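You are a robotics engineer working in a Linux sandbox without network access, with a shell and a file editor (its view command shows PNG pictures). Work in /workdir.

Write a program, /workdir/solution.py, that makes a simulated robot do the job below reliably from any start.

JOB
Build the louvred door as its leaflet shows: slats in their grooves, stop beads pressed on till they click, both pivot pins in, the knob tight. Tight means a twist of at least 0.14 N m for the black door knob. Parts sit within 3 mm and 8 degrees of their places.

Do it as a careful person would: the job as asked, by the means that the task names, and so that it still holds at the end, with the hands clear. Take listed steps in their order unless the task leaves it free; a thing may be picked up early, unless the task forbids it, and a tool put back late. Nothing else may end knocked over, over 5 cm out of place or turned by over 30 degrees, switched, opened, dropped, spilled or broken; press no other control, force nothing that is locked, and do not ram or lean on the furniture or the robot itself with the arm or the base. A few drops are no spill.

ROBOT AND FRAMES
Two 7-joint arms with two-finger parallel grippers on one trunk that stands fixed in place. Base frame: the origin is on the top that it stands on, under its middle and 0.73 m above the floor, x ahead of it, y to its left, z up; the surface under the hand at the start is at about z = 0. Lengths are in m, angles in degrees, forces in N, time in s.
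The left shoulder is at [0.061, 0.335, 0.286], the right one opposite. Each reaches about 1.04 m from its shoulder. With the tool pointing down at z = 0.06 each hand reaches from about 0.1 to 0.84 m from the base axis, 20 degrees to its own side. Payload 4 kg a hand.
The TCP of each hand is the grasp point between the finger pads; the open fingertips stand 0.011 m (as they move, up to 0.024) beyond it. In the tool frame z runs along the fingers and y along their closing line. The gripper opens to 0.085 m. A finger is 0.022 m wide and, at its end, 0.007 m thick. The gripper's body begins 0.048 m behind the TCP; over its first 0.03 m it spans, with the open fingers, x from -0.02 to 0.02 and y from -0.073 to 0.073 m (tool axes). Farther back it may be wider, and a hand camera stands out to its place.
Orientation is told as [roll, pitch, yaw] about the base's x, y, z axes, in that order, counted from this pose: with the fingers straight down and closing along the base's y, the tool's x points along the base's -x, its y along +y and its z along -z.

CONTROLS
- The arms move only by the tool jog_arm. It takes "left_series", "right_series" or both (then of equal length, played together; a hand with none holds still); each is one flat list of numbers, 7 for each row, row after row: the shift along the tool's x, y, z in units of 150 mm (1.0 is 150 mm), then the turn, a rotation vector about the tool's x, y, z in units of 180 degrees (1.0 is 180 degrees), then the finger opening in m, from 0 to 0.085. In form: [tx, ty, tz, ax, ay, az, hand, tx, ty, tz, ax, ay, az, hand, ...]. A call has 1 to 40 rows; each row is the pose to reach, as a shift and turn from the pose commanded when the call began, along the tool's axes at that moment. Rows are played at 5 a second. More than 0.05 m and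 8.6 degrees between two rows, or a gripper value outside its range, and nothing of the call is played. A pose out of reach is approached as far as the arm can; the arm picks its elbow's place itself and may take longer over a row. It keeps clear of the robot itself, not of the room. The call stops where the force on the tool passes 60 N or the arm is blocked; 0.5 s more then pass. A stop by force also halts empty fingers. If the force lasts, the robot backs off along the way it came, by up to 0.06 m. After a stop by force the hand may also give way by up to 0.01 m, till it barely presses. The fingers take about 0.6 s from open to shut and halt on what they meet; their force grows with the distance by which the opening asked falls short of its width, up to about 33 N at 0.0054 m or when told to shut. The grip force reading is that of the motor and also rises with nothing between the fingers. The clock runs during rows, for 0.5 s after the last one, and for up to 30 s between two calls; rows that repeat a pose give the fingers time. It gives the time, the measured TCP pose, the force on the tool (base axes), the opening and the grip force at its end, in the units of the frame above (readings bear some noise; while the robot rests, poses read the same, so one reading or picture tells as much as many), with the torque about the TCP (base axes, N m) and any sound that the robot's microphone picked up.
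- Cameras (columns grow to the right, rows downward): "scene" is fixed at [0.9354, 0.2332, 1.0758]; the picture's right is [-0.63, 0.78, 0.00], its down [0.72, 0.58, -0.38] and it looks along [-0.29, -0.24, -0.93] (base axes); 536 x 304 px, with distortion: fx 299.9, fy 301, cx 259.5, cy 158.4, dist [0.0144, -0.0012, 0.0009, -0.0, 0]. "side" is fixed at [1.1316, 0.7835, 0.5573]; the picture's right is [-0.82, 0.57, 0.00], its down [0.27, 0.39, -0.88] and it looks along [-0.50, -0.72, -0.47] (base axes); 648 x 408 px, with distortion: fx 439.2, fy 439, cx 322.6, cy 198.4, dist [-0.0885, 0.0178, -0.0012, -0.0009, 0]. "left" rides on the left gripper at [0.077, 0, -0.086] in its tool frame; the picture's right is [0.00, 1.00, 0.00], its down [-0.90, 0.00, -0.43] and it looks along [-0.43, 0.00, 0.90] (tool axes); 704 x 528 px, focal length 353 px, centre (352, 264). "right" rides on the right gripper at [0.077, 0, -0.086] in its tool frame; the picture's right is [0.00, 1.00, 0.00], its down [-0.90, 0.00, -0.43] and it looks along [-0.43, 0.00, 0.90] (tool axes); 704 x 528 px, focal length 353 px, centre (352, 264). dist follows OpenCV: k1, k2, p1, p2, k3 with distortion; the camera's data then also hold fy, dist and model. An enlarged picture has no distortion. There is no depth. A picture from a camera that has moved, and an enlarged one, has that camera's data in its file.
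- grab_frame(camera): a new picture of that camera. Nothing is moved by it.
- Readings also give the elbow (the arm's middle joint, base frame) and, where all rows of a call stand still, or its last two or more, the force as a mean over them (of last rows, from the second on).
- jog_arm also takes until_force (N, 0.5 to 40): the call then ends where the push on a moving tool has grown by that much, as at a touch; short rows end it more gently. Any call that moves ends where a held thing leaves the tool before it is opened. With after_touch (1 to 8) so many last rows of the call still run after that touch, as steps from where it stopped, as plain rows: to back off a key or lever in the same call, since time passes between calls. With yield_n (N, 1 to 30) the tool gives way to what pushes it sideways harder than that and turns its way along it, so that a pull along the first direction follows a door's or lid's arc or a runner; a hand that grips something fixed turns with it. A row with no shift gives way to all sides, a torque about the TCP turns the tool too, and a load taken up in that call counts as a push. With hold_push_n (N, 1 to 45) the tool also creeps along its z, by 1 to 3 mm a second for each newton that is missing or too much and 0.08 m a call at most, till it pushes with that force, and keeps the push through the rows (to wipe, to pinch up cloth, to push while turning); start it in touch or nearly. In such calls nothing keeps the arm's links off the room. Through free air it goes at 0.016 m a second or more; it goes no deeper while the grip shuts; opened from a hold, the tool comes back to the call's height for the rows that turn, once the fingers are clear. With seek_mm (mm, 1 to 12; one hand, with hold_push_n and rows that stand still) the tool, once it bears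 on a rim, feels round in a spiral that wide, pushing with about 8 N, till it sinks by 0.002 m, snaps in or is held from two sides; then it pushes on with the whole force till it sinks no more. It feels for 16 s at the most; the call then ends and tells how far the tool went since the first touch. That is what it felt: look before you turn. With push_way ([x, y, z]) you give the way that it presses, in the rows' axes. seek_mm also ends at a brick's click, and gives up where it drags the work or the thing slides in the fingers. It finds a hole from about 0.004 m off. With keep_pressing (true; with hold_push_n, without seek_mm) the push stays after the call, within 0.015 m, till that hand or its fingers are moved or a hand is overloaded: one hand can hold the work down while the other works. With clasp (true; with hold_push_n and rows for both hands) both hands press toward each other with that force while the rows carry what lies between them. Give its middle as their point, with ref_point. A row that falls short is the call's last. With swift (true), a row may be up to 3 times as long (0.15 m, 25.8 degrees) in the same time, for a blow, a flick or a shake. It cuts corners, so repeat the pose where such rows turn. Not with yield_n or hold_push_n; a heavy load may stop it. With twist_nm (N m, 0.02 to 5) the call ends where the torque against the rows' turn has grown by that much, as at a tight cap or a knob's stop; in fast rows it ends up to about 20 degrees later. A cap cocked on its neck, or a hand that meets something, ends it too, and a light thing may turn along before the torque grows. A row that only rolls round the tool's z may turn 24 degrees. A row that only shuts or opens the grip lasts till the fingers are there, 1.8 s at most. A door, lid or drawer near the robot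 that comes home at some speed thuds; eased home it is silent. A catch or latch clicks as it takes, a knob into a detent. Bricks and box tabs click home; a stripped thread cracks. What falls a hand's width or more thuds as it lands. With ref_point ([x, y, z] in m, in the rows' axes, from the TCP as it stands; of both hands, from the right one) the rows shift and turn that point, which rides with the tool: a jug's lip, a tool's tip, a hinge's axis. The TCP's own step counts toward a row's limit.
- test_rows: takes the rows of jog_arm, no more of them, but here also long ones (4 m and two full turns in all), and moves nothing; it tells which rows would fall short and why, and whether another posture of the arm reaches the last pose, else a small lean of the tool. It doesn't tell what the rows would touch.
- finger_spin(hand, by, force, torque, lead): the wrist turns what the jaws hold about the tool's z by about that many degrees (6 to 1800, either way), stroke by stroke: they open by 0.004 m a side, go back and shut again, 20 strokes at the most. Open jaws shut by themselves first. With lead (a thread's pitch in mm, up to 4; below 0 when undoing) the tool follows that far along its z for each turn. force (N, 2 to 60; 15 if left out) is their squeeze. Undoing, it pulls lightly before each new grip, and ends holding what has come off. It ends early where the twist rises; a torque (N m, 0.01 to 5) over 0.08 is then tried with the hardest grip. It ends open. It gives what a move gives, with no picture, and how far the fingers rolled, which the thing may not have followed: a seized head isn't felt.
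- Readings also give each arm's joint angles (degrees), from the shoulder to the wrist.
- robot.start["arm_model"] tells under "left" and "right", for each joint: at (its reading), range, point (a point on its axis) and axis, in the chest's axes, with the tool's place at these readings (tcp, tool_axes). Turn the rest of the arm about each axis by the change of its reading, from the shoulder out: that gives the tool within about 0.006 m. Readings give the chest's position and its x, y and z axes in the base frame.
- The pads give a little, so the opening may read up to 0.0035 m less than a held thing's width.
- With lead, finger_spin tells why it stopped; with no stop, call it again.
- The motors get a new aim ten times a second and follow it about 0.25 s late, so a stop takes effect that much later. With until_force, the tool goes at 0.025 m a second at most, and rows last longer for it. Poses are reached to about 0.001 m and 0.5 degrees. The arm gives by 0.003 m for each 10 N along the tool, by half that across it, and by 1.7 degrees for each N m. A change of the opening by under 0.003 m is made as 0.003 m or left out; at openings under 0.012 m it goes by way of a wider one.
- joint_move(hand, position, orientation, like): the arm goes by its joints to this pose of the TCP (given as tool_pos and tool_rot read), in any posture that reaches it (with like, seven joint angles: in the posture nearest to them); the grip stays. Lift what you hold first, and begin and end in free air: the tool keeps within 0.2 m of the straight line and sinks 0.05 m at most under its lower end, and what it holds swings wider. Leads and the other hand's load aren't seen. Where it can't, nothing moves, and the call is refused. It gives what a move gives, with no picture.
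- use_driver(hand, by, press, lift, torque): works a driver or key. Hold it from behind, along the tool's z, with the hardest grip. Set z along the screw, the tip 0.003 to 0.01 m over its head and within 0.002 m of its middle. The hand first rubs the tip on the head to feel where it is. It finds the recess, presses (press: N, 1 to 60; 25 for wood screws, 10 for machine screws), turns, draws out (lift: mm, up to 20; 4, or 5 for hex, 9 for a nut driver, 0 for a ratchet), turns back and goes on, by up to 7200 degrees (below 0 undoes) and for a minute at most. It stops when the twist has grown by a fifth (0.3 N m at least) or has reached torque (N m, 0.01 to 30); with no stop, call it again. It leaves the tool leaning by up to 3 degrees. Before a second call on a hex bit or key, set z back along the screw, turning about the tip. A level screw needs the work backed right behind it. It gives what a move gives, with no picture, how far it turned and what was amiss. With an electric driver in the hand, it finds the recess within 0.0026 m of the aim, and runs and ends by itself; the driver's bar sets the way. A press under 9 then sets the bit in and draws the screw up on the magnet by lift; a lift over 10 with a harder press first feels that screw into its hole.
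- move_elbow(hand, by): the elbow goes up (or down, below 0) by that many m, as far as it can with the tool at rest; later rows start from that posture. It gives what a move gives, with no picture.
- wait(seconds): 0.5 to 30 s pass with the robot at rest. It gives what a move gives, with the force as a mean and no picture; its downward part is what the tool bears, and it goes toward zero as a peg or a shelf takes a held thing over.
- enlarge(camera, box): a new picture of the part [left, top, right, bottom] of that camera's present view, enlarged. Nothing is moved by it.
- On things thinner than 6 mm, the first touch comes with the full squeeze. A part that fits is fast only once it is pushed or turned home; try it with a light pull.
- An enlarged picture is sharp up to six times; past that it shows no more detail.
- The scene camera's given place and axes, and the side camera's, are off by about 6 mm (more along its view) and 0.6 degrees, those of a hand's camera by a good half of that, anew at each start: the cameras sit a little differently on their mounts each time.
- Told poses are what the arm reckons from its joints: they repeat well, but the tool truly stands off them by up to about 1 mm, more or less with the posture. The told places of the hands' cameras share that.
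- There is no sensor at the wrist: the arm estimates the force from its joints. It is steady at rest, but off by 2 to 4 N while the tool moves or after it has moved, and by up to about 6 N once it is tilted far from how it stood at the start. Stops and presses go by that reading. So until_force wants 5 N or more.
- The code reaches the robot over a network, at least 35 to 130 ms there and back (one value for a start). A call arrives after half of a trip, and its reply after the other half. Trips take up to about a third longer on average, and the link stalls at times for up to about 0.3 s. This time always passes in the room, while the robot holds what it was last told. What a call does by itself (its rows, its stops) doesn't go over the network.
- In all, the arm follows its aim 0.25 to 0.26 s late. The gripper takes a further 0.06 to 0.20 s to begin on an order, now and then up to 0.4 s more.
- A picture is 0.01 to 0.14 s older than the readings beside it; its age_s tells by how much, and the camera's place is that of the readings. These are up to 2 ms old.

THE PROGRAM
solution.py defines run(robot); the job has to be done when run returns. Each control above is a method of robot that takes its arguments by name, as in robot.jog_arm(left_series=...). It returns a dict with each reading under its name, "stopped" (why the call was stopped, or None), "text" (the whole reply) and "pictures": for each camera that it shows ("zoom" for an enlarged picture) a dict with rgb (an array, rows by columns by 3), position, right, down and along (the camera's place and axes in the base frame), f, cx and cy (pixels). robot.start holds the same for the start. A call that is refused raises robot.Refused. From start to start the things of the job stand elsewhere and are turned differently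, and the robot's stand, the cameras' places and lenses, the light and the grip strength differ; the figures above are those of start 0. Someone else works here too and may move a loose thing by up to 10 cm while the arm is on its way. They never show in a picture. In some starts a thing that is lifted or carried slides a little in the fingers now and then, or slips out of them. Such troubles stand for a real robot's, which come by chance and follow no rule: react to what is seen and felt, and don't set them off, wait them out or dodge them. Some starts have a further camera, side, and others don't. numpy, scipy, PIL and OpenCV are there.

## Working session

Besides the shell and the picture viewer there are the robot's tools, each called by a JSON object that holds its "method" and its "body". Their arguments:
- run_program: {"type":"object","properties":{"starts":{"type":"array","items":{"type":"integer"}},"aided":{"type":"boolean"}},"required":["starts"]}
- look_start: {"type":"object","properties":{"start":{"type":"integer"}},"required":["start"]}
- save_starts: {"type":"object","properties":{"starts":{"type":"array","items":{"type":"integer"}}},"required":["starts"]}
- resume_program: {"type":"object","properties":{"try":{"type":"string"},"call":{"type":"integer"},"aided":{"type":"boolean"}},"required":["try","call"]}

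Start 0 reads:
time: 0.0
left_tool_pos: [0.4423, 0.1255, 0.3335]
left_tool_rot: [0.0, 0.0, -0.1]
left_force: [0.1, 0.1, 0.1]
left_torque: [-0.02, 0.0, 0.0]
left_width: 0.0851
left_finger_force: 0.0
left_joint angles: [6.6, 19.7, -31.0, 80.5, 10.1, 82.5, 142.6]
left_elbow: [0.199, 0.32, 0.683]
right_tool_pos: [0.4088, -0.2116, 0.3696]
right_tool_rot: [0.0, -0.1, -0.1]
right_force: [0.0, 0.2, -0.1]
right_torque: [-0.04, -0.01, 0.0]
right_width: 0.0851
right_finger_force: 0.1
right_joint angles: [-33.9, 20.1, -73.9, 85.4, 19.3, 88.8, 140.5]
right_elbow: [0.169, -0.416, 0.6831]
chest position: [-0.0, 0.0, 0.2859]
chest axes: [[1.0, -0.0002, 0.0], [0.0002, 1.0, 0.0], [0.0, 0.0, 1.0]]
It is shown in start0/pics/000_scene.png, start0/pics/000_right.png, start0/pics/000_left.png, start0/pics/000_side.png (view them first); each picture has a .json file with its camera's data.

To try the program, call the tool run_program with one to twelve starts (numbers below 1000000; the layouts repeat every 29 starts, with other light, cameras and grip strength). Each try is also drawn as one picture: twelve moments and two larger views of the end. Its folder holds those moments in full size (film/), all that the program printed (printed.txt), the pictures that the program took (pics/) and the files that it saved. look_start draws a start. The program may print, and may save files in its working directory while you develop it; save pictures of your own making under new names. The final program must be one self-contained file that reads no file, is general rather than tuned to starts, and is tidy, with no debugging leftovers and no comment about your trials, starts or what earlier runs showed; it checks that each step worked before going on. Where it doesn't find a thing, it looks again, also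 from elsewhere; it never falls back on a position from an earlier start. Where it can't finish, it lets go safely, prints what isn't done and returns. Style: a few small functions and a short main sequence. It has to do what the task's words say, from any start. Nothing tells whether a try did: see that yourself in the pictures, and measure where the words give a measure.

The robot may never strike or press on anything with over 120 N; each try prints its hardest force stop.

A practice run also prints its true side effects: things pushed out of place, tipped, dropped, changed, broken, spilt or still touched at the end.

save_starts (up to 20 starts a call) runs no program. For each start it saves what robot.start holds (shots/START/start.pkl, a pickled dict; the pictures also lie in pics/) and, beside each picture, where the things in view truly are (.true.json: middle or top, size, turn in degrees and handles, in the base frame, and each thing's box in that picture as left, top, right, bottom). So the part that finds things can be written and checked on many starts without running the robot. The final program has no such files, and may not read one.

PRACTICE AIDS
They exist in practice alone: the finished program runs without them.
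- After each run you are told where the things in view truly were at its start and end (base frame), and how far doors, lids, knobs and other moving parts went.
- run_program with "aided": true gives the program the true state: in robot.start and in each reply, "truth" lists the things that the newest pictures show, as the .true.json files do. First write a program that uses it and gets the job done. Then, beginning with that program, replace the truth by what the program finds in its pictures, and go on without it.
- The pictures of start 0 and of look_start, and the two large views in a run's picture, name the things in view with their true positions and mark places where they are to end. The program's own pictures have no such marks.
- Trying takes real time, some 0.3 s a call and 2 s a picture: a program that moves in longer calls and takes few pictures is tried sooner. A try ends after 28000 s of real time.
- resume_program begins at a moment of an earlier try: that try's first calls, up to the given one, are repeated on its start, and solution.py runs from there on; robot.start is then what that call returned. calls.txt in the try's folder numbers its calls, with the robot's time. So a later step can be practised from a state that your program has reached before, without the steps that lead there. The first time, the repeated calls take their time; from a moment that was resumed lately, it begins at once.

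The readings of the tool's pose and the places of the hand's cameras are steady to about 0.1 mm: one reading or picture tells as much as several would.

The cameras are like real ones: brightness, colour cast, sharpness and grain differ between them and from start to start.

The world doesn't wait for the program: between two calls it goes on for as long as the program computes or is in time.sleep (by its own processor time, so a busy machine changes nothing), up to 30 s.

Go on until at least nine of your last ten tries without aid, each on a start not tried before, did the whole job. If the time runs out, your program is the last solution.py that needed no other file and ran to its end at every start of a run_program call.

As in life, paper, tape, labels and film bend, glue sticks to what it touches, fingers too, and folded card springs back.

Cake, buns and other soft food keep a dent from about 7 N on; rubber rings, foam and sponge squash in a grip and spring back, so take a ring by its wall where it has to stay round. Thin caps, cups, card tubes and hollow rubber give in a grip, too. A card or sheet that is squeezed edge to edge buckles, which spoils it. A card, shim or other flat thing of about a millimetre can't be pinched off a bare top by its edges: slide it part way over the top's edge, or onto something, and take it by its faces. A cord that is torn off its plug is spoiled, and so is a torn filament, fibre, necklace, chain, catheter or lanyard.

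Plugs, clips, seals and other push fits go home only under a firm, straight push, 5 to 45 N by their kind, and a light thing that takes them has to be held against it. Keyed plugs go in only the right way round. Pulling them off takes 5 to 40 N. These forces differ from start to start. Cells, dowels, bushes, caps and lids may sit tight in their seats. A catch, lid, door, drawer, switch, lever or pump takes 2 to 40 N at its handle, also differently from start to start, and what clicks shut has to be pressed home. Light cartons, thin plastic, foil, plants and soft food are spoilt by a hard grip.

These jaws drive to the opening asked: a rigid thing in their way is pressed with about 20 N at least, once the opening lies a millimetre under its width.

```bash
cd /workdir; ls -laR . | head -50; cat start0/pics/*.json
```

```text
.:
total 16
drwxr-xr-x  4 agent agent 4096 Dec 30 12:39 .
drwxr-xr-x 22 root  root  4096 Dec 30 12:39 ..
drwxr-xr-x  2 agent agent 4096 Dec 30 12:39 pics
drwxr-xr-x  3 agent agent 4096 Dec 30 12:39 start0

./pics:
total 8
drwxr-xr-x 2 agent agent 4096 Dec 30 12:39 .
drwxr-xr-x 4 agent agent 4096 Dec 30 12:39 ..

./start0:
total 12
drwxr-xr-x 3 agent agent 4096 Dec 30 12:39 .
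drwxr-xr-x 4 agent agent 4096 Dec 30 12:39 ..
drwxr-xr-x 2 agent agent 4096 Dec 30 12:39 pics

./start0/pics:
total 1676
drwxr-xr-x 2 agent agent   4096 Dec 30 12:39 .
drwxr-xr-x 3 agent agent   4096 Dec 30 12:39 ..
-rw-r--r-- 1 agent agent    194 Jan  1  1970 000_left.json
-rw-r--r-- 1 agent agent 484689 Jan  1  1970 000_left.png
-rw-r--r-- 1 agent agent    195 Jan  1  1970 000_right.json
-rw-r--r-- 1 agent agent 479919 Jan  1  1970 000_right.png
-rw-r--r-- 1 agent agent    271 Jan  1  1970 000_scene.json
-rw-r--r-- 1 agent agent 288570 Jan  1  1970 000_scene.png
-rw-r--r-- 1 agent agent    278 Jan  1  1970 000_side.json
-rw-r--r-- 1 agent agent 428896 Jan  1  1970 000_side.png
{"position": [0.366, 0.1259, 0.4195], "right": [0.0002, 1.0, 0.0004], "down": [0.9027, -0.0004, 0.4304], "along": [0.4304, 0.0004, -0.9027], "f": 353.2, "cx": 352.0, "cy": 264.0, "age_s": 0.093}{"position": [0.3318, -0.2118, 0.4557], "right": [0.0011, 1.0, 0.0002], "down": [0.9019, -0.0011, 0.432], "along": [0.432, -0.0003, -0.9019], "f": 353.2, "cx": 352.0, "cy": 264.0, "age_s": 0.102}{"position": [0.9354, 0.2332, 1.0758], "right": [-0.63, 0.7766, 0.0], "down": [0.7191, 0.5833, -0.3776], "along": [-0.2933, -0.2379, -0.926], "f": 299.9, "cx": 259.5, "cy": 158.4, "fy": 301.0, "dist": [0.0144, -0.0012, 0.0009, -0.0, 0], "model": "radial", "age_s": 0.116}{"position": [1.1316, 0.7835, 0.5573], "right": [-0.8203, 0.5719, 0.0], "down": [0.2693, 0.3863, -0.8822], "along": [-0.5045, -0.7237, -0.4709], "f": 439.2, "cx": 322.6, "cy": 198.4, "fy": 439.0, "dist": [-0.0885, 0.0178, -0.0012, -0.0009, 0], "model": "radial", "age_s": 0.095}
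```

View /workdir/start0/pics/000_scene.png

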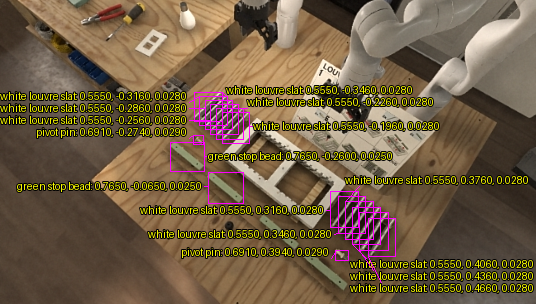

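View /workdir/start0/pics/000_right.png

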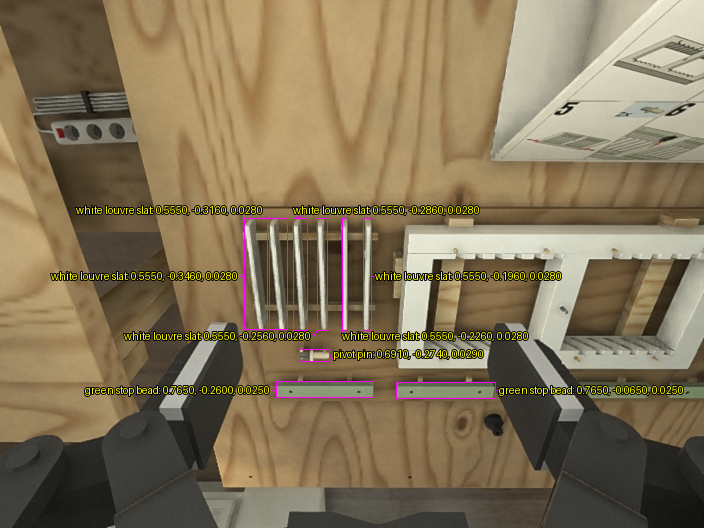

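View /workdir/start0/pics/000_left.png

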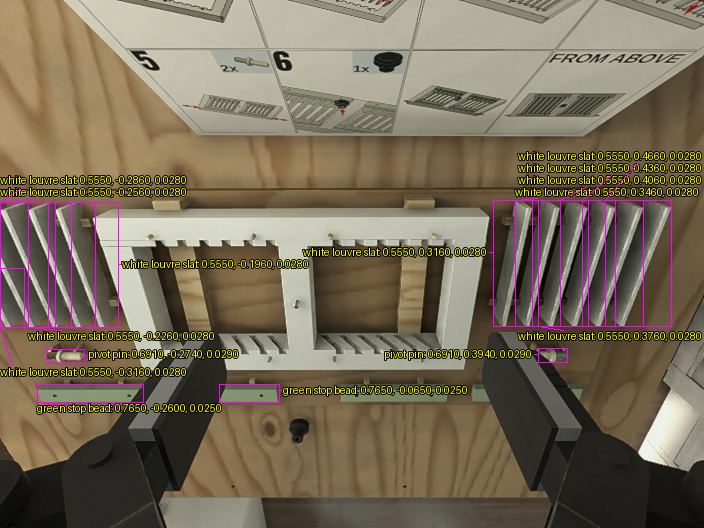

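View /workdir/start0/pics/000_side.png

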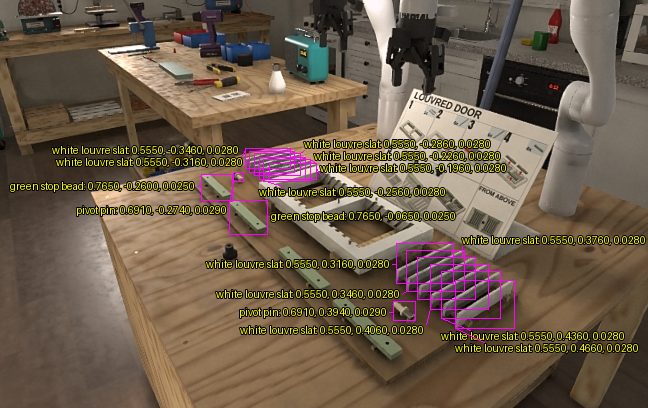

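{"method": "save_starts", "body": {"starts": [0,1,2,3,4,5,6,7,8,9,10,11,12,13,14,15,16,17,18,19]}}

```text
shots/0: start.pkl, pics/000_scene.true.json, pics/000_right.true.json, pics/000_left.true.json, pics/000_side.true.json
shots/1: start.pkl, pics/000_scene.true.json, pics/000_right.true.json, pics/000_left.true.json, pics/000_side.true.json
shots/2: start.pkl, pics/000_scene.true.json, pics/000_right.true.json, pics/000_left.true.json, pics/000_side.true.json
shots/3: start.pkl, pics/000_scene.true.json, pics/000_right.true.json, pics/000_left.true.json, pics/000_side.true.json
shots/4: start.pkl, pics/000_scene.true.json, pics/000_right.true.json, pics/000_left.true.json, pics/000_side.true.json
shots/5: start.pkl, pics/000_scene.true.json, pics/000_right.true.json, pics/000_left.true.json, pics/000_side.true.json
shots/6: start.pkl, pics/000_scene.true.json, pics/000_right.true.json, pics/000_left.true.json, pics/000_side.true.json
shots/7: start.pkl, pics/000_scene.true.json, pics/000_right.true.json, pics/000_left.true.json, pics/000_side.true.json
shots/8: start.pkl, pics/000_scene.true.json, pics/000_right.true.json, pics/000_left.true.json, pics/000_side.true.json
shots/9: start.pkl, pics/000_scene.true.json, pics/000_right.true.json, pics/000_left.true.json, pics/000_side.true.json
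shots/10: start.pkl, pics/000_scene.true.json, pics/000_right.true.json, pics/000_left.true.json, pics/000_side.true.json
shots/11: start.pkl, pics/000_scene.true.json, pics/000_right.true.json, pics/000_left.true.json, pics/000_side.true.json
shots/12: start.pkl, pics/000_scene.true.json, pics/000_right.true.json, pics/000_left.true.json, pics/000_side.true.json
shots/13: start.pkl, pics/000_scene.true.json, pics/000_right.true.json, pics/000_left.true.json, pics/000_side.true.json
shots/14: start.pkl, pics/000_scene.true.json, pics/000_right.true.json, pics/000_left.true.json, pics/000_side.true.json
shots/15: start.pkl, pics/000_scene.true.json, pics/000_right.true.json, pics/000_left.true.json, pics/000_side.true.json
shots/16: start.pkl, pics/000_scene.true.json, pics/000_right.true.json, pics/000_left.true.json, pics/000_side.true.json
shots/17: start.pkl, pics/000_scene.true.json, pics/000_right.true.json, pics/000_left.true.json, pics/000_side.true.json
shots/18: start.pkl, pics/000_scene.true.json, pics/000_right.true.json, pics/000_left.true.json, pics/000_side.true.json
shots/19: start.pkl, pics/000_scene.true.json, pics/000_right.true.json, pics/000_left.true.json, pics/000_side.true.json
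```

```bash
cd /workdir; nproc; free -g; python3 -c "import cv2, scipy, numpy; print(cv2.__version__, scipy.__version__, numpy.__version__)"; pip list 2>/dev/null | head -50
```

```text
2
               total        used        free      shared  buff/cache   available
Mem:               3           0           3           0           0           3
Swap:              0           0           0
4.12.0 1.16.1 2.3.5
```

```bash
cd /workdir; ls shots/0 shots/0/pics; cat shots/0/pics/000_scene.true.json; echo; cat shots/0/pics/000_left.true.json; python3 -c "
import pickle
d=pickle.load(open('shots/0/start.pkl','rb'))
for k,v in d.items():
    if k=='pictures':
        for c,p in v.items(): print(c,{a:(b.shape if hasattr(b,'shape') else b) for a,b in p.items()})
    else: print(k,repr(v))
"
```

```text
shots/0:
pics
start.pkl

shots/0/pics:
000_left.json
000_left.png
000_left.true.json
000_right.json
000_right.png
000_right.true.json
000_scene.json
000_scene.png
000_scene.true.json
000_side.json
000_side.png
000_side.true.json
{"time_s": 0.0, "things": [{"name": "white louvre slat", "centre": [0.555, -0.196, 0.028], "size": [0.032, 0.154, 0.006], "yaw": 180.0, "tilt": 90, "foot_top_z": [0.012, 0.044], "box": [222, 112, 249, 143]}, {"name": "white louvre slat", "centre": [0.555, -0.226, 0.028], "size": [0.032, 0.154, 0.006], "yaw": 180.0, "tilt": 90, "foot_top_z": [0.012, 0.044], "box": [216, 108, 243, 139]}, {"name": "white louvre slat", "centre": [0.555, -0.256, 0.028], "size": [0.032, 0.154, 0.006], "yaw": 180.0, "tilt": 90, "foot_top_z": [0.012, 0.044], "box": [210, 104, 238, 134]}, {"name": "white louvre slat", "centre": [0.555, -0.286, 0.028], "size": [0.032, 0.154, 0.006], "yaw": 180.0, "tilt": 90, "foot_top_z": [0.012, 0.044], "box": [205, 100, 232, 129]}, {"name": "white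 louvre slat", "centre": [0.555, -0.316, 0.028], "size": [0.032, 0.154, 0.006], "yaw": 180.0, "tilt": 90, "foot_top_z": [0.012, 0.044], "box": [199, 96, 227, 125]}, {"name": "white louvre slat", "centre": [0.555, -0.346, 0.028], "size": [0.032, 0.154, 0.006], "yaw": 180.0, "tilt": 90, "foot_top_z": [0.012, 0.044], "box": [194, 92, 222, 121]}, {"name": "white louvre slat", "centre": [0.555, 0.316, 0.028], "size": [0.032, 0.154, 0.006], "yaw": 180.0, "tilt": 90, "foot_top_z": [0.012, 0.044], "box": [330, 191, 358, 227]}, {"name": "white louvre slat", "centre": [0.555, 0.346, 0.028], "size": [0.032, 0.154, 0.006], "yaw": 180.0, "tilt": 90, "foot_top_z": [0.012, 0.044], "box": [338, 196, 365, 233]}, {"name": "white louvre slat", "centre": [0.555, 0.376, 0.028], "size": [0.032, 0.154, 0.006], "yaw": 180.0, "tilt": 90, "foot_top_z": [0.012, 0.044], "box": [345, 201, 373, 239]}, {"name": "white louvre slat", "centre": [0.555, 0.406, 0.028], "size": [0.032, 0.154, 0.006], "yaw": 180.0, "tilt": 90, "foot_top_z": [0.012, 0.044], "box": [352, 207, 380, 244]}, {"name": "white louvre slat", "centre": [0.555, 0.436, 0.028], "size": [0.032, 0.154, 0.006], "yaw": 180.0, "tilt": 90, "foot_top_z": [0.012, 0.044], "box": [359, 212, 388, 250]}, {"name": "white louvre slat", "centre": [0.555, 0.466, 0.028], "size": [0.032, 0.154, 0.006], "yaw": 180.0, "tilt": 90, "foot_top_z": [0.012, 0.044], "box": [368, 218, 395, 256]}, {"name": "pivot pin", "centre": [0.691, -0.274, 0.029], "size": [0.018, 0.018, 0.046], "yaw": 0.0, "tilt": 90, "foot_top_z": [0.018, 0.039], "box": [193, 135, 203, 144]}, {"name": "pivot pin", "centre": [0.691, 0.394, 0.029], "size": [0.018, 0.018, 0.046], "yaw": 180.0, "tilt": 90, "foot_top_z": [0.018, 0.039], "box": [335, 250, 348, 260]}, {"name": "green stop bead", "centre":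 [0.765, -0.26, 0.025], "size": [0.156, 0.024, 0.011], "yaw": 90.0, "tilt": 0, "foot_top_z": [0.019, 0.03], "box": [170, 142, 204, 171]}, {"name": "green stop bead", "centre": [0.765, -0.065, 0.025], "size": [0.156, 0.024, 0.011], "yaw": 90.0, "tilt": 0, "foot_top_z": [0.019, 0.03], "box": [208, 172, 243, 203]}]}
{"time_s": 0.0, "things": [{"name": "white louvre slat", "centre": [0.555, -0.196, 0.028], "size": [0.032, 0.154, 0.006], "yaw": 180.0, "tilt": 90, "foot_top_z": [0.012, 0.044], "box": [55, 202, 118, 327]}, {"name": "white louvre slat", "centre": [0.555, -0.226, 0.028], "size": [0.032, 0.154, 0.006], "yaw": 180.0, "tilt": 90, "foot_top_z": [0.012, 0.044], "box": [28, 202, 95, 327]}, {"name": "white louvre slat", "centre": [0.555, -0.256, 0.028], "size": [0.032, 0.154, 0.006], "yaw": 180.0, "tilt": 90, "foot_top_z": [0.012, 0.044], "box": [0, 202, 71, 327]}, {"name": "white louvre slat", "centre": [0.555, -0.286, 0.028], "size": [0.032, 0.154, 0.006], "yaw": 180.0, "tilt": 90, "foot_top_z": [0.012, 0.044], "box": [0, 202, 48, 327]}, {"name": "white louvre slat", "centre": [0.555, -0.316, 0.028], "size": [0.032, 0.154, 0.006], "yaw": 180.0, "tilt": 90, "foot_top_z": [0.012, 0.044], "box": [0, 268, 24, 327]}, {"name": "white louvre slat", "centre": [0.555, -0.346, 0.028], "size": [0.032, 0.154, 0.006], "yaw": 180.0, "tilt": 90, "foot_top_z": [0.012, 0.044]}, {"name": "white louvre slat", "centre": [0.555, 0.316, 0.028], "size": [0.032, 0.154, 0.006], "yaw": 180.0, "tilt": 90, "foot_top_z": [0.012, 0.044], "box": [493, 200, 532, 326]}, {"name": "white louvre slat", "centre": [0.555, 0.346, 0.028], "size": [0.032, 0.154, 0.006], "yaw": 180.0, "tilt": 90, "foot_top_z": [0.012, 0.044], "box": [515, 200, 560, 326]}, {"name": "white louvre slat", "centre": [0.555, 0.376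, 0.028], "size": [0.032, 0.154, 0.006], "yaw": 180.0, "tilt": 90, "foot_top_z": [0.012, 0.044], "box": [538, 200, 588, 326]}, {"name": "white louvre slat", "centre": [0.555, 0.406, 0.028], "size": [0.032, 0.154, 0.006], "yaw": 180.0, "tilt": 90, "foot_top_z": [0.012, 0.044], "box": [560, 200, 615, 326]}, {"name": "white louvre slat", "centre": [0.555, 0.436, 0.028], "size": [0.032, 0.154, 0.006], "yaw": 180.0, "tilt": 90, "foot_top_z": [0.012, 0.044], "box": [582, 200, 643, 326]}, {"name": "white louvre slat", "centre": [0.555, 0.466, 0.028], "size": [0.032, 0.154, 0.006], "yaw": 180.0, "tilt": 90, "foot_top_z": [0.012, 0.044], "box": [605, 200, 671, 326]}, {"name": "pivot pin", "centre": [0.691, -0.274, 0.029], "size": [0.018, 0.018, 0.046], "yaw": 0.0, "tilt": 90, "foot_top_z": [0.018, 0.039], "box": [46, 349, 84, 363]}, {"name": "pivot pin", "centre": [0.691, 0.394, 0.029], "size": [0.018, 0.018, 0.046], "yaw": 180.0, "tilt": 90, "foot_top_z": [0.018, 0.039], "box": [538, 348, 567, 362]}, {"name": "green stop bead", "centre": [0.765, -0.26, 0.025], "size": [0.156, 0.024, 0.011], "yaw": 90.0, "tilt": 0, "foot_top_z": [0.019, 0.03], "box": [37, 384, 143, 402]}, {"name": "green stop bead", "centre": [0.765, -0.065, 0.025], "size": [0.156, 0.024, 0.011], "yaw": 90.0, "tilt": 0, "foot_top_z": [0.019, 0.03], "box": [219, 384, 279, 402]}]}stopped None
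text 'time: 0.0\nleft_tool_pos: [0.4423, 0.1255, 0.3335]\nleft_tool_rot: [0.0, 0.0, -0.1]\nleft_force: [0.1, 0.1, 0.1]\nleft_torque: [-0.02, 0.0, 0.0]\nleft_width: 0.0851\nleft_finger_force: 0.0\nleft_joint angles: [6.6, 19.7, -31.0, 80.5, 10.1, 82.5, 142.6]\nleft_elbow: [0.199, 0.32, 0.683]\nright_tool_pos: [0.4088, -0.2116, 0.3696]\nright_tool_rot: [0.0, -0.1, -0.1]\nright_force: [0.0, 0.2, -0.1]\nright_torque: [-0.04, -0.01, 0.0]\nright_width: 0.0851\nright_finger_force: 0.1\nright_joint angles: [-33.9, 20.1, -73.9, 85.4, 19.3, 88.8, 140.5]\nright_elbow: [0.169, -0.416, 0.6831]\nchest position: [-0.0, 0.0, 0.2859]\nchest axes: [[1.0, -0.0002, 0.0], [0.0002, 1.0, 0.0], [0.0, 0.0, 1.0]]'
time 0.0
left_tool_pos [0.4423, 0.1255, 0.3335]
left_tool_rot [0.0, 0.0, -0.1]
left_force [0.1, 0.1, 0.1]
left_torque [-0.02, 0.0, 0.0]
left_width 0.0851
left_finger_force 0.0
left_joint angles [6.6, 19.7, -31.0, 80.5, 10.1, 82.5, 142.6]
left_elbow [0.199, 0.32, 0.683]
right_tool_pos [0.4088, -0.2116, 0.3696]
right_tool_rot [0.0, -0.1, -0.1]
right_force [0.0, 0.2, -0.1]
right_torque [-0.04, -0.01, 0.0]
right_width 0.0851
right_finger_force 0.1
right_joint angles [-33.9, 20.1, -73.9, 85.4, 19.3, 88.8, 140.5]
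right_elbow [0.169, -0.416, 0.6831]
chest position [-0.0, 0.0, 0.2859]
chest axes [[1.0, -0.0002, 0.0], [0.0002, 1.0, 0.0], [0.0, 0.0, 1.0]]
scene {'position': (3,), 'right': (3,), 'down': (3,), 'along': (3,), 'f': 299.9, 'cx': 259.5, 'cy': 158.4, 'fy': 301.0, 'dist': (5,), 'model': 'radial', 'age_s': 0.116, 'rgb': (304, 536, 3)}
right {'position': (3,), 'right': (3,), 'down': (3,), 'along': (3,), 'f': 353.2, 'cx': 352.0, 'cy': 264.0, 'age_s': 0.102, 'rgb': (528, 704, 3)}
left {'position': (3,), 'right': (3,), 'down': (3,), 'along': (3,), 'f': 353.2, 'cx': 352.0, 'cy': 264.0, 'age_s': 0.093, 'rgb': (528, 704, 3)}
side {'position': (3,), 'right': (3,), 'down': (3,), 'along': (3,), 'f': 439.2, 'cx': 322.6, 'cy': 198.4, 'fy': 439.0, 'dist': (5,), 'model': 'radial', 'age_s': 0.095, 'rgb': (408, 648, 3)}
arm_model {'left': {'at': [6.61, 19.74, -31.02, 80.53, 10.11, 82.51, 142.6], 'range': [[-175.0, 175.0], [-126.0, 126.0], [-175.0, 175.0], [2.0, 145.0], [-175.0, 175.0], [-117.0, 117.0], [-175.0, 175.0]], 'point': [[0.06, 0.33, -0.1283], [0.0606, 0.3353, 0.0], [0.1319, 0.3335, 0.1981], [0.1988, 0.3203, 0.3972], [0.3592, 0.1895, 0.3711], [0.4424, 0.1255, 0.3572], [0.4423, 0.1254, 0.1898]], 'axis': [[0.0, 0.0, -1.0], [0.115, 0.9934, 0.0], [0.3354, -0.0388, 0.9413], [0.5804, 0.7955, -0.174], [0.7871, -0.6028, -0.1306], [0.608, 0.7939, 0.0001], [-0.0002, 0.0002, -1.0]], 'slides': [False, False, False, False, False, False, False], 'tcp': [0.4423, 0.1255, 0.0477], 'tool_axes': [[-1.0, 0.0008, 0.0002], [0.0008, 1.0, 0.0002], [-0.0002, 0.0002, -1.0]]}, 'right': {'at': [-33.91, 20.07, -73.88, 85.41, 19.31, 88.8, 140.52], 'range': [[-175.0, 175.0], [-126.0, 126.0], [-175.0, 175.0], [2.0, 145.0], [-175.0, 175.0], [-117.0, 117.0], [-175.0, 175.0]], 'point': [[0.06, -0.33, -0.1283], [0.057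, -0.3345, 0.0], [0.1134, -0.38, 0.1976], [0.1695, -0.4156, 0.3974], [0.3268, -0.2787, 0.3953], [0.4085, -0.2114, 0.3932], [0.4087, -0.2113, 0.2258]], 'axis': [[0.0, 0.0, 1.0], [0.5578, 0.8299, 0.0], [-0.2848, 0.1914, -0.9393], [-0.594, 0.7338, 0.3296], [-0.7727, -0.6344, 0.0198], [-0.6345, 0.7729, -0.0011], [-0.0015, 0.0001, 1.0]], 'slides': [False, False, False, False, False, False, False], 'tcp': [0.4089, -0.2113, 0.0837], 'tool_axes': [[-1.0, 0.0016, -0.0015], [0.0016, 1.0, -0.0001], [0.0015, -0.0001, -1.0]]}}
```

{"method": "save_starts", "body": {"starts": [20,21,22,23,24,25,26,27,28]}}

```text
shots/20: start.pkl, pics/000_scene.true.json, pics/000_right.true.json, pics/000_left.true.json, pics/000_side.true.json
shots/21: start.pkl, pics/000_scene.true.json, pics/000_right.true.json, pics/000_left.true.json, pics/000_side.true.json
shots/22: start.pkl, pics/000_scene.true.json, pics/000_right.true.json, pics/000_left.true.json, pics/000_side.true.json
shots/23: start.pkl, pics/000_scene.true.json, pics/000_right.true.json, pics/000_left.true.json, pics/000_side.true.json
shots/24: start.pkl, pics/000_scene.true.json, pics/000_right.true.json, pics/000_left.true.json, pics/000_side.true.json
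shots/25: start.pkl, pics/000_scene.true.json, pics/000_right.true.json, pics/000_left.true.json, pics/000_side.true.json
shots/26: start.pkl, pics/000_scene.true.json, pics/000_right.true.json, pics/000_left.true.json, pics/000_side.true.json
shots/27: start.pkl, pics/000_scene.true.json, pics/000_right.true.json, pics/000_left.true.json, pics/000_side.true.json
shots/28: start.pkl, pics/000_scene.true.json, pics/000_right.true.json, pics/000_left.true.json, pics/000_side.true.json
```

```bash
cd /workdir; python3 -c "
import json,glob,pickle
for s in range(29):
    d=pickle.load(open(f'shots/{s}/start.pkl','rb'))
    th={}
    for f in glob.glob(f'shots/{s}/pics/*.true.json'):
        for t in json.load(open(f))['things']:
            th[(t['name'],tuple(t.get('centre',t.get('top',[]))))]=t
    print(s, list(d['pictures']), d['left_tool_pos'], d['right_tool_pos'], d['chest position'])
    names={}
    for (n,c),t in th.items(): names.setdefault(n,[]).append(t)
    for n,l in names.items():
        l.sort(key=lambda t:t['centre'][1])
        print('    ',n,len(l),l[0]['size'],l[0]['yaw'],l[0]['centre'],l[-1]['centre'])
"
python3 -c "
import cv2,numpy as np
ims=[cv2.imread(f'/workdir/shots/{s}/pics/000_scene.png') for s in range(12)]
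ims=[cv2.resize(i,(536,304)) for i in ims]
cv2.imwrite('/workdir/m.png',np.vstack([np.hstack(ims[i*3:i*3+3]) for i in range(4)]))
"
```

```text
0 ['scene', 'right', 'left', 'side'] [0.4423, 0.1255, 0.3335] [0.4088, -0.2116, 0.3696] [-0.0, 0.0, 0.2859]
     white louvre slat 12 [0.032, 0.154, 0.006] 180.0 [0.555, -0.346, 0.028] [0.555, 0.466, 0.028]
     pivot pin 2 [0.018, 0.018, 0.046] 0.0 [0.691, -0.274, 0.029] [0.691, 0.394, 0.029]
     green stop bead 2 [0.156, 0.024, 0.011] 90.0 [0.765, -0.26, 0.025] [0.765, -0.065, 0.025]
1 ['scene', 'right', 'left', 'side'] [0.4426, 0.124, 0.2986] [0.4991, -0.3355, 0.2991] [-0.0, 0.0001, 0.2858]
     white louvre slat 12 [0.032, 0.154, 0.006] -180.0 [0.505, -0.396, 0.028] [0.505, 0.416, 0.028]
     pivot pin 2 [0.018, 0.018, 0.046] 0.0 [0.641, -0.324, 0.029] [0.641, 0.344, 0.029]
     green stop bead 2 [0.156, 0.024, 0.011] 90.0 [0.715, -0.31, 0.025] [0.715, -0.115, 0.025]
2 ['scene', 'right', 'left', 'side'] [0.45, 0.0958, 0.2864] [0.4139, -0.2011, 0.3784] [-0.0, -0.0001, 0.2858]
     white louvre slat 12 [0.032, 0.154, 0.006] 180.0 [0.555, -0.396, 0.028] [0.555, 0.416, 0.028]
     pivot pin 2 [0.018, 0.018, 0.046] 0.0 [0.691, -0.324, 0.029] [0.691, 0.344, 0.029]
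     green stop bead 2 [0.156, 0.024, 0.011] 90.0 [0.765, -0.31, 0.025] [0.765, -0.115, 0.025]
3 ['scene', 'right', 'left', 'side'] [0.4405, 0.1309, 0.2861] [0.3689, -0.2745, 0.3268] [-0.0001, 0.0, 0.2859]
     white louvre slat 12 [0.032, 0.154, 0.006] 180.0 [0.555, -0.446, 0.028] [0.555, 0.366, 0.028]
     pivot pin 2 [0.018, 0.018, 0.046] 0.0 [0.691, -0.374, 0.029] [0.691, 0.294, 0.029]
     green stop bead 2 [0.156, 0.024, 0.011] 90.0 [0.765, -0.36, 0.025] [0.765, -0.165, 0.025]
4 ['scene', 'right', 'left', 'side'] [0.3426, 0.1553, 0.3534] [0.3603, -0.1085, 0.3638] [-0.0, 0.0, 0.2857]
     white louvre slat 12 [0.032, 0.154, 0.006] 180.0 [0.505, -0.296, 0.028] [0.505, 0.516, 0.028]
     pivot pin 2 [0.018, 0.018, 0.046] 0.0 [0.641, -0.224, 0.029] [0.641, 0.444, 0.029]
     green stop bead 2 [0.156, 0.024, 0.011] 90.0 [0.715, -0.21, 0.025] [0.715, -0.015, 0.025]
5 ['scene', 'right', 'left', 'side'] [0.4567, 0.0477, 0.3839] [0.3845, -0.2536, 0.3836] [-0.0, -0.0001, 0.2858]
     white louvre slat 12 [0.032, 0.154, 0.006] 180.0 [0.555, -0.446, 0.028] [0.555, 0.366, 0.028]
     pivot pin 2 [0.018, 0.018, 0.046] 0.0 [0.691, -0.374, 0.029] [0.691, 0.294, 0.029]
     green stop bead 2 [0.156, 0.024, 0.011] 90.0 [0.765, -0.36, 0.025] [0.765, -0.165, 0.025]
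6 ['scene', 'right', 'left', 'side'] [0.3607, 0.1041, 0.3478] [0.4207, -0.3447, 0.3284] [-0.0001, -0.0, 0.2858]
     white louvre slat 12 [0.032, 0.154, 0.006] -178.0 [0.605, -0.446, 0.028] [0.605, 0.366, 0.028]
     pivot pin 2 [0.018, 0.018, 0.046] 0.0 [0.741, -0.374, 0.029] [0.741, 0.294, 0.029]
     green stop bead 2 [0.156, 0.024, 0.011] 90.0 [0.815, -0.36, 0.025] [0.815, -0.165, 0.025]
7 ['scene', 'right', 'left', 'side'] [0.3967, 0.2334, 0.3464] [0.4175, -0.1929, 0.3516] [-0.0002, 0.0001, 0.2858]
     white louvre slat 12 [0.032, 0.154, 0.006] -180.0 [0.505, -0.296, 0.028] [0.505, 0.516, 0.028]
     pivot pin 2 [0.018, 0.018, 0.046] 0.0 [0.641, -0.224, 0.029] [0.641, 0.444, 0.029]
     green stop bead 2 [0.156, 0.024, 0.011] 90.0 [0.715, -0.21, 0.025] [0.715, -0.015, 0.025]
8 ['scene', 'right', 'left', 'side'] [0.4363, 0.1447, 0.3254] [0.4583, -0.2915, 0.3358] [-0.0, -0.0001, 0.2857]
     white louvre slat 12 [0.032, 0.154, 0.006] 180.0 [0.555, -0.396, 0.028] [0.555, 0.416, 0.028]
     pivot pin 2 [0.018, 0.018, 0.046] 0.0 [0.691, -0.324, 0.029] [0.691, 0.344, 0.029]
     green stop bead 2 [0.156, 0.024, 0.011] 90.0 [0.765, -0.31, 0.025] [0.765, -0.115, 0.025]
9 ['scene', 'right', 'left', 'side'] [0.4554, 0.0651, 0.3655] [0.4272, -0.3917, 0.2874] [-0.0, 0.0, 0.2856]
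     white louvre slat 12 [0.032, 0.154, 0.006] -180.0 [0.455, -0.496, 0.028] [0.455, 0.316, 0.028]
     pivot pin 2 [0.018, 0.018, 0.046] 0.0 [0.591, -0.424, 0.029] [0.591, 0.244, 0.029]
     green stop bead 2 [0.156, 0.024, 0.011] 90.0 [0.665, -0.41, 0.025] [0.665, -0.215, 0.025]
10 ['scene', 'right', 'left', 'side'] [0.4546, 0.0684, 0.3638] [0.3446, -0.3043, 0.3648] [-0.0001, -0.0, 0.286]
     white louvre slat 12 [0.032, 0.154, 0.006] -180.0 [0.555, -0.496, 0.028] [0.555, 0.316, 0.028]
     pivot pin 2 [0.018, 0.018, 0.046] 0.0 [0.691, -0.424, 0.029] [0.691, 0.244, 0.029]
     green stop bead 2 [0.156, 0.024, 0.011] 90.0 [0.765, -0.41, 0.025] [0.765, -0.215, 0.025]
11 ['scene', 'right', 'left', 'side'] [0.4318, 0.1563, 0.2875] [0.4366, -0.1445, 0.3014] [0.0001, -0.0, 0.2857]
     white louvre slat 12 [0.032, 0.154, 0.006] 180.0 [0.555, -0.296, 0.028] [0.555, 0.516, 0.028]
     pivot pin 2 [0.018, 0.018, 0.046] 0.0 [0.691, -0.224, 0.029] [0.691, 0.444, 0.029]
     green stop bead 2 [0.156, 0.024, 0.011] 90.0 [0.765, -0.21, 0.025] [0.765, -0.015, 0.025]
12 ['scene', 'right', 'left', 'side'] [0.3539, 0.1255, 0.3784] [0.464, -0.283, 0.3149] [-0.0001, -0.0001, 0.2858]
     white louvre slat 12 [0.032, 0.154, 0.006] -178.0 [0.605, -0.396, 0.028] [0.605, 0.416, 0.028]
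     pivot pin 2 [0.018, 0.018, 0.046] 0.0 [0.741, -0.324, 0.029] [0.741, 0.344, 0.029]
     green stop bead 2 [0.156, 0.024, 0.011] 90.0 [0.815, -0.31, 0.025] [0.815, -0.115, 0.025]
13 ['scene', 'right', 'left', 'side'] [0.364, 0.0956, 0.3558] [0.4547, -0.298, 0.3197] [0.0, 0.0001, 0.2859]
     white louvre slat 12 [0.032, 0.154, 0.006] 180.0 [0.505, -0.446, 0.028] [0.505, 0.366, 0.028]
     pivot pin 2 [0.018, 0.018, 0.046] 0.0 [0.641, -0.374, 0.029] [0.641, 0.294, 0.029]
     green stop bead 2 [0.156, 0.024, 0.011] 90.0 [0.715, -0.36, 0.025] [0.715, -0.165, 0.025]
14 ['scene', 'right', 'left', 'side'] [0.4317, 0.1573, 0.3628] [0.404, -0.2201, 0.3691] [0.0001, 0.0, 0.2859]
     white louvre slat 12 [0.032, 0.154, 0.006] -180.0 [0.505, -0.346, 0.028] [0.505, 0.466, 0.028]
     pivot pin 2 [0.018, 0.018, 0.046] 0.0 [0.641, -0.274, 0.029] [0.641, 0.394, 0.029]
     green stop bead 2 [0.156, 0.024, 0.011] 90.0 [0.715, -0.26, 0.025] [0.715, -0.065, 0.025]
15 ['scene', 'right', 'left', 'side'] [0.4439, 0.1208, 0.3364] [0.4084, -0.211, 0.3434] [-0.0, 0.0001, 0.2856]
     white louvre slat 12 [0.032, 0.154, 0.006] 180.0 [0.505, -0.346, 0.028] [0.505, 0.466, 0.028]
     pivot pin 2 [0.018, 0.018, 0.046] 0.0 [0.641, -0.274, 0.029] [0.641, 0.394, 0.029]
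     green stop bead 2 [0.156, 0.024, 0.011] 90.0 [0.715, -0.26, 0.025] [0.715, -0.065, 0.025]
16 ['scene', 'right', 'left', 'side'] [0.3492, 0.1404, 0.381] [0.4069, -0.2141, 0.35] [0.0, -0.0, 0.2859]
     white louvre slat 12 [0.032, 0.154, 0.006] -178.0 [0.605, -0.396, 0.028] [0.605, 0.416, 0.028]
     pivot pin 2 [0.018, 0.018, 0.046] 0.0 [0.741, -0.324, 0.029] [0.741, 0.344, 0.029]
     green stop bead 2 [0.156, 0.024, 0.011] 90.0 [0.815, -0.31, 0.025] [0.815, -0.115, 0.025]
17 ['scene', 'right', 'left', 'side'] [0.3609, 0.1061, 0.3472] [0.4611, -0.3611, 0.2908] [-0.0, -0.0001, 0.2859]
     white louvre slat 12 [0.032, 0.154, 0.006] -180.0 [0.555, -0.446, 0.028] [0.555, 0.366, 0.028]
     pivot pin 2 [0.018, 0.018, 0.046] 0.0 [0.691, -0.374, 0.029] [0.691, 0.294, 0.029]
     green stop bead 2 [0.156, 0.024, 0.011] 90.0 [0.765, -0.36, 0.025] [0.765, -0.165, 0.025]
18 ['scene', 'right', 'left', 'side'] [0.3654, 0.0898, 0.3658] [0.4851, -0.2459, 0.3105] [-0.0, 0.0001, 0.2858]
     white louvre slat 12 [0.032, 0.154, 0.006] 180.0 [0.555, -0.396, 0.028] [0.555, 0.416, 0.028]
     pivot pin 2 [0.018, 0.018, 0.046] 0.0 [0.691, -0.324, 0.029] [0.691, 0.344, 0.029]
     green stop bead 2 [0.156, 0.024, 0.011] 90.0 [0.765, -0.31, 0.025] [0.765, -0.115, 0.025]
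19 ['scene', 'right', 'left', 'side'] [0.3696, 0.0666, 0.3825] [0.3833, -0.2539, 0.3587] [0.0002, 0.0001, 0.286]
     white louvre slat 12 [0.032, 0.154, 0.006] -178.0 [0.555, -0.396, 0.028] [0.555, 0.416, 0.028]
     pivot pin 2 [0.018, 0.018, 0.046] 0.0 [0.691, -0.324, 0.029] [0.691, 0.344, 0.029]
     green stop bead 2 [0.156, 0.024, 0.011] 90.0 [0.765, -0.31, 0.025] [0.765, -0.115, 0.025]
20 ['scene', 'right', 'left', 'side'] [0.4513, 0.0902, 0.29] [0.4689, -0.2753, 0.318] [-0.0, 0.0002, 0.2859]
     white louvre slat 12 [0.032, 0.154, 0.006] 180.0 [0.555, -0.396, 0.028] [0.555, 0.416, 0.028]
     pivot pin 2 [0.018, 0.018, 0.046] 0.0 [0.691, -0.324, 0.029] [0.691, 0.344, 0.029]
     green stop bead 2 [0.156, 0.024, 0.011] 90.0 [0.765, -0.31, 0.025] [0.765, -0.115, 0.025]
21 ['scene', 'right', 'left', 'side'] [0.5397, 0.0627, 0.3349] [0.5203, -0.415, 0.2995] [0.0001, -0.0, 0.2858]
     white louvre slat 12 [0.032, 0.154, 0.006] 179.0 [0.555, -0.446, 0.028] [0.555, 0.366, 0.028]
     pivot pin 2 [0.018, 0.018, 0.046] 0.0 [0.691, -0.374, 0.029] [0.691, 0.294, 0.029]
     green stop bead 2 [0.156, 0.024, 0.011] 90.0 [0.765, -0.36, 0.025] [0.765, -0.165, 0.025]
22 ['scene', 'right', 'left', 'side'] [0.4319, 0.1581, 0.333] [0.4897, -0.2366, 0.2864] [-0.0, -0.0001, 0.2857]
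     white louvre slat 12 [0.032, 0.154, 0.006] 180.0 [0.555, -0.396, 0.028] [0.555, 0.416, 0.028]
     pivot pin 2 [0.018, 0.018, 0.046] 0.0 [0.691, -0.324, 0.029] [0.691, 0.344, 0.029]
     green stop bead 2 [0.156, 0.024, 0.011] 90.0 [0.765, -0.31, 0.025] [0.765, -0.115, 0.025]
23 ['scene', 'right', 'left', 'side'] [0.4872, 0.2409, 0.2769] [0.4405, -0.1323, 0.2828] [-0.0, 0.0002, 0.2859]
     white louvre slat 12 [0.032, 0.154, 0.006] 180.0 [0.555, -0.296, 0.028] [0.555, 0.516, 0.028]
     pivot pin 2 [0.018, 0.018, 0.046] 0.0 [0.691, -0.224, 0.029] [0.691, 0.444, 0.029]
     green stop bead 2 [0.156, 0.024, 0.011] 90.0 [0.765, -0.21, 0.025] [0.765, -0.015, 0.025]
24 ['scene', 'right', 'left', 'side'] [0.4535, 0.0776, 0.3839] [0.4847, -0.2464, 0.2761] [-0.0001, -0.0002, 0.2857]
     white louvre slat 12 [0.032, 0.154, 0.006] -180.0 [0.505, -0.396, 0.028] [0.505, 0.416, 0.028]
     pivot pin 2 [0.018, 0.018, 0.046] 0.0 [0.641, -0.324, 0.029] [0.641, 0.344, 0.029]
     green stop bead 2 [0.156, 0.024, 0.011] 90.0 [0.715, -0.31, 0.025] [0.715, -0.115, 0.025]
25 ['scene', 'right', 'left', 'side'] [0.3523, 0.1312, 0.3833] [0.4632, -0.2836, 0.338] [-0.0001, 0.0001, 0.2857]
     white louvre slat 12 [0.032, 0.154, 0.006] -178.0 [0.555, -0.396, 0.028] [0.555, 0.416, 0.028]
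     pivot pin 2 [0.018, 0.018, 0.046] 0.0 [0.691, -0.324, 0.029] [0.691, 0.344, 0.029]
     green stop bead 2 [0.156, 0.024, 0.011] 90.0 [0.765, -0.31, 0.025] [0.765, -0.115, 0.025]
26 ['scene', 'right', 'left', 'side'] [0.4278, 0.1667, 0.3489] [0.4089, -0.2094, 0.3744] [0.0, 0.0001, 0.2858]
     white louvre slat 12 [0.032, 0.154, 0.006] -180.0 [0.555, -0.396, 0.028] [0.555, 0.416, 0.028]
     pivot pin 2 [0.018, 0.018, 0.046] 0.0 [0.691, -0.324, 0.029] [0.691, 0.344, 0.029]
     green stop bead 2 [0.156, 0.024, 0.011] 90.0 [0.765, -0.31, 0.025] [0.765, -0.115, 0.025]
27 ['scene', 'right', 'left', 'side'] [0.3612, 0.1041, 0.3608] [0.4922, -0.2303, 0.2778] [0.0, -0.0001, 0.2858]
     white louvre slat 12 [0.032, 0.154, 0.006] -177.0 [0.555, -0.346, 0.028] [0.555, 0.466, 0.028]
     pivot pin 2 [0.018, 0.018, 0.046] 0.0 [0.691, -0.274, 0.029] [0.691, 0.394, 0.029]
     green stop bead 2 [0.156, 0.024, 0.011] 90.0 [0.765, -0.26, 0.025] [0.765, -0.065, 0.025]
28 ['scene', 'right', 'left', 'side'] [0.4436, 0.1216, 0.3212] [0.4593, -0.2912, 0.3575] [-0.0, 0.0001, 0.2859]
     white louvre slat 12 [0.032, 0.154, 0.006] 180.0 [0.505, -0.396, 0.028] [0.505, 0.416, 0.028]
     pivot pin 2 [0.018, 0.018, 0.046] 0.0 [0.641, -0.324, 0.029] [0.641, 0.344, 0.029]
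     green stop bead 2 [0.156, 0.024, 0.011] 90.0 [0.715, -0.31, 0.025] [0.715, -0.115, 0.025]
```

View /workdir/m.png

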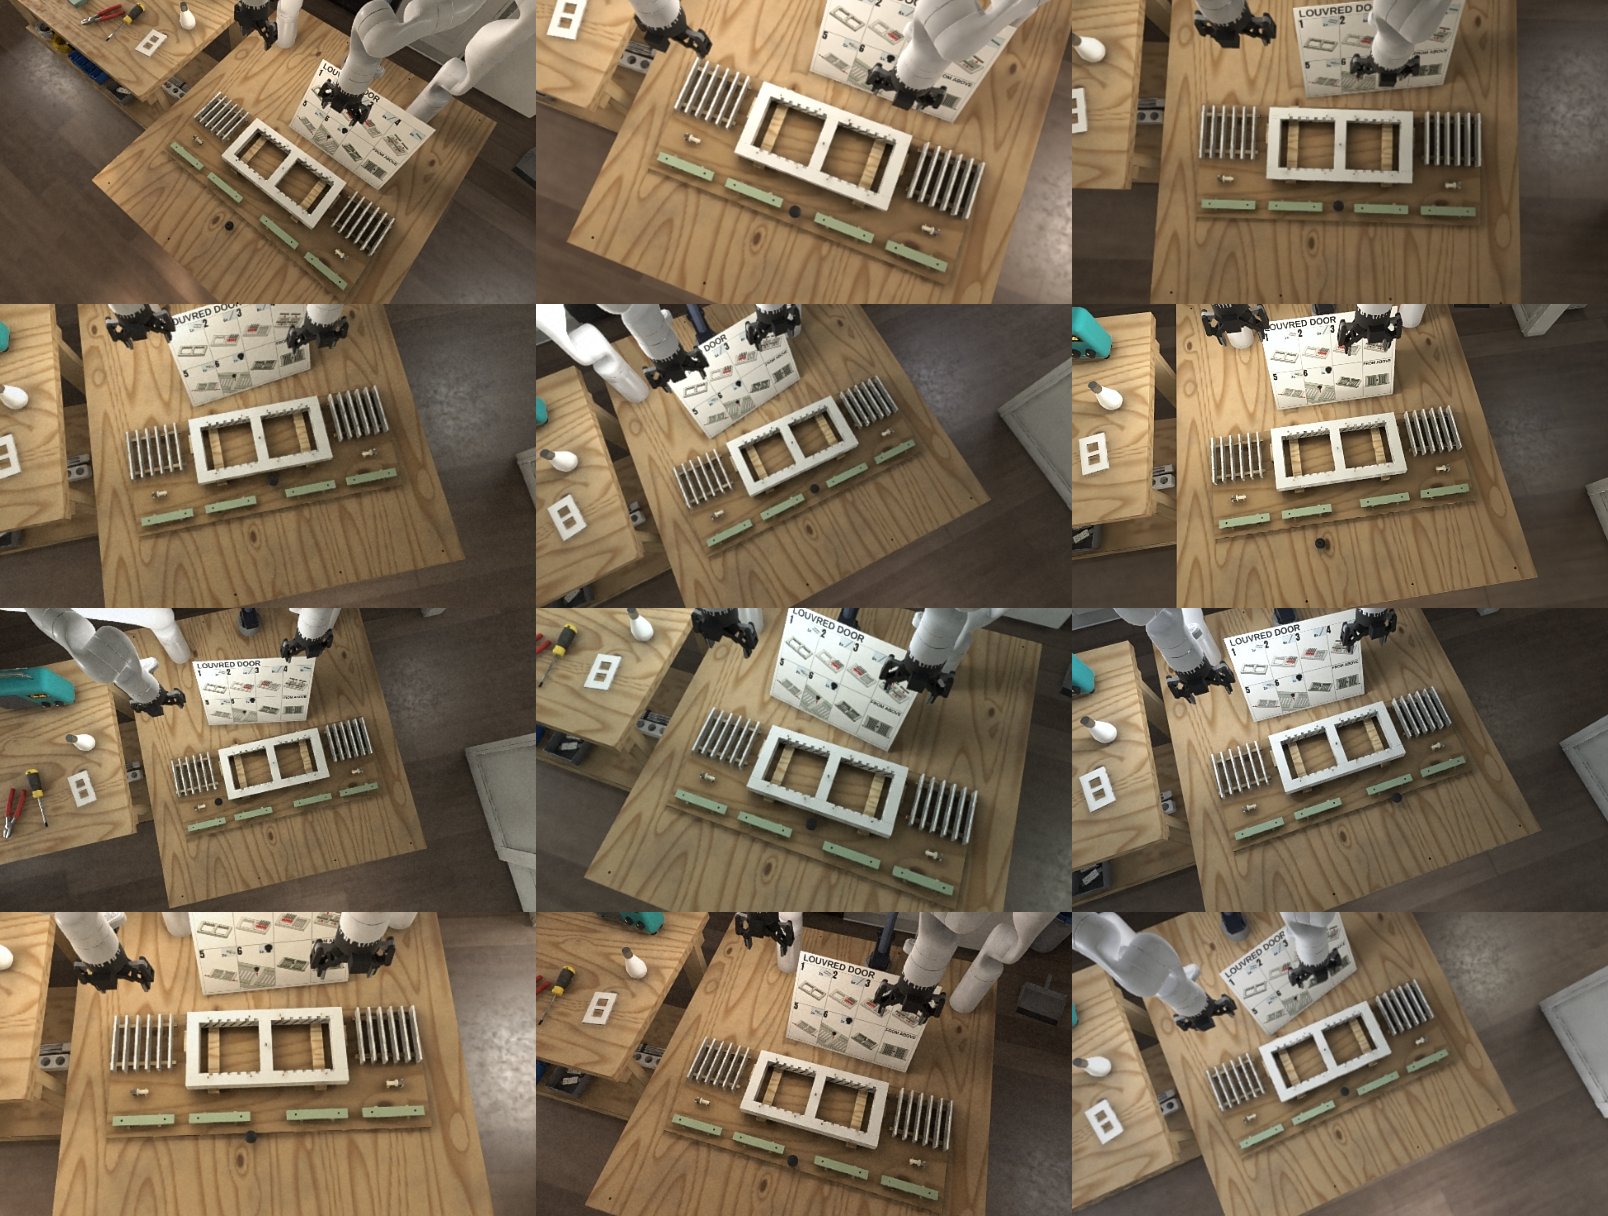

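```bash
cd /workdir; mkdir -p dev; cat > dev/base.py <<'EOF'
import numpy as np, cv2
from scipy.spatial.transform import Rotation as Rot
DOWN = np.diag([-1.0, 1.0, -1.0])
def rpy(r, p, y): return Rot.from_euler('xyz', [r, p, y], degrees=True).as_matrix() @ DOWN
class Arm:
    def __init__(s, robot, side):
        s.robot, s.side = robot, side
        s.take(robot.start); s.grip = 0.085
    def take(s, r):
        s.r = r
        s.p = np.array(r[s.side+'_tool_pos']); s.R = rpy(*r[s.side+'_tool_rot'])
    def rows(s, way, step=0.045, turn=8.0):
        out=[]; p,R=s.p,s.R
        for q,Q,g in way:
            q=np.array(q,float)
            rv=Rot.from_matrix(R.T@Q).as_rotvec()
            n=max(1,int(np.ceil(max(np.linalg.norm(q-p)/step, np.degrees(np.linalg.norm(rv))/turn))))
            for i in range(1,n+1):
                pp=p+(q-p)*i/n; RR=R@Rot.from_rotvec(rv*i/n).as_matrix()
                out.append(list(s.R.T@(pp-s.p)/0.15)+list(Rot.from_matrix(s.R.T@RR).as_rotvec()/np.pi)+[g])
            p,R=q,Q
        return out
    def go(s, p, R=None, g=None, step=0.045, **kw):
        R = s.R if R is None else R
        if g is not None: s.grip=g
        rows=s.rows([(p,R,s.grip)],step)
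        r=s.robot.jog_arm(**{s.side+'_series':[float(v) for row in rows for v in row]},**kw)
        s.take(r)
        print(s.side,'go',np.round(p,4),'->',s.p,r[s.side+'_tool_rot'],r['stopped'],r[s.side+'_force'],r[s.side+'_width'], list(r.get('pictures',{})))
        return r
EOF
cat dev/base.py > solution.py; cat >> solution.py <<'EOF'
def run(robot):
    L,Rr=Arm(robot,'left'),Arm(robot,'right')
    r=L.go([0.5,0.45,0.35],rpy(0,0,0))
    print(r['text'])
    r=robot.enlarge(camera='side',box=[385,85,575,265])
    print(r['text'], r.keys())
    r=Rr.go([0.62,0.06,0.30],rpy(0,0,0))
    robot.grab_frame(camera='right')
    r=Rr.go([0.52,0.10,0.30],rpy(0,70,0))
    print(r['text'])
    r=robot.grab_frame(camera='right')
    print(r['text'])
    for b in ([100,60,352,250],[352,60,604,250],[100,230,352,420],[352,230,604,420]):
        robot.enlarge(camera='right',box=b)
EOF
```

```text
(no output)
```

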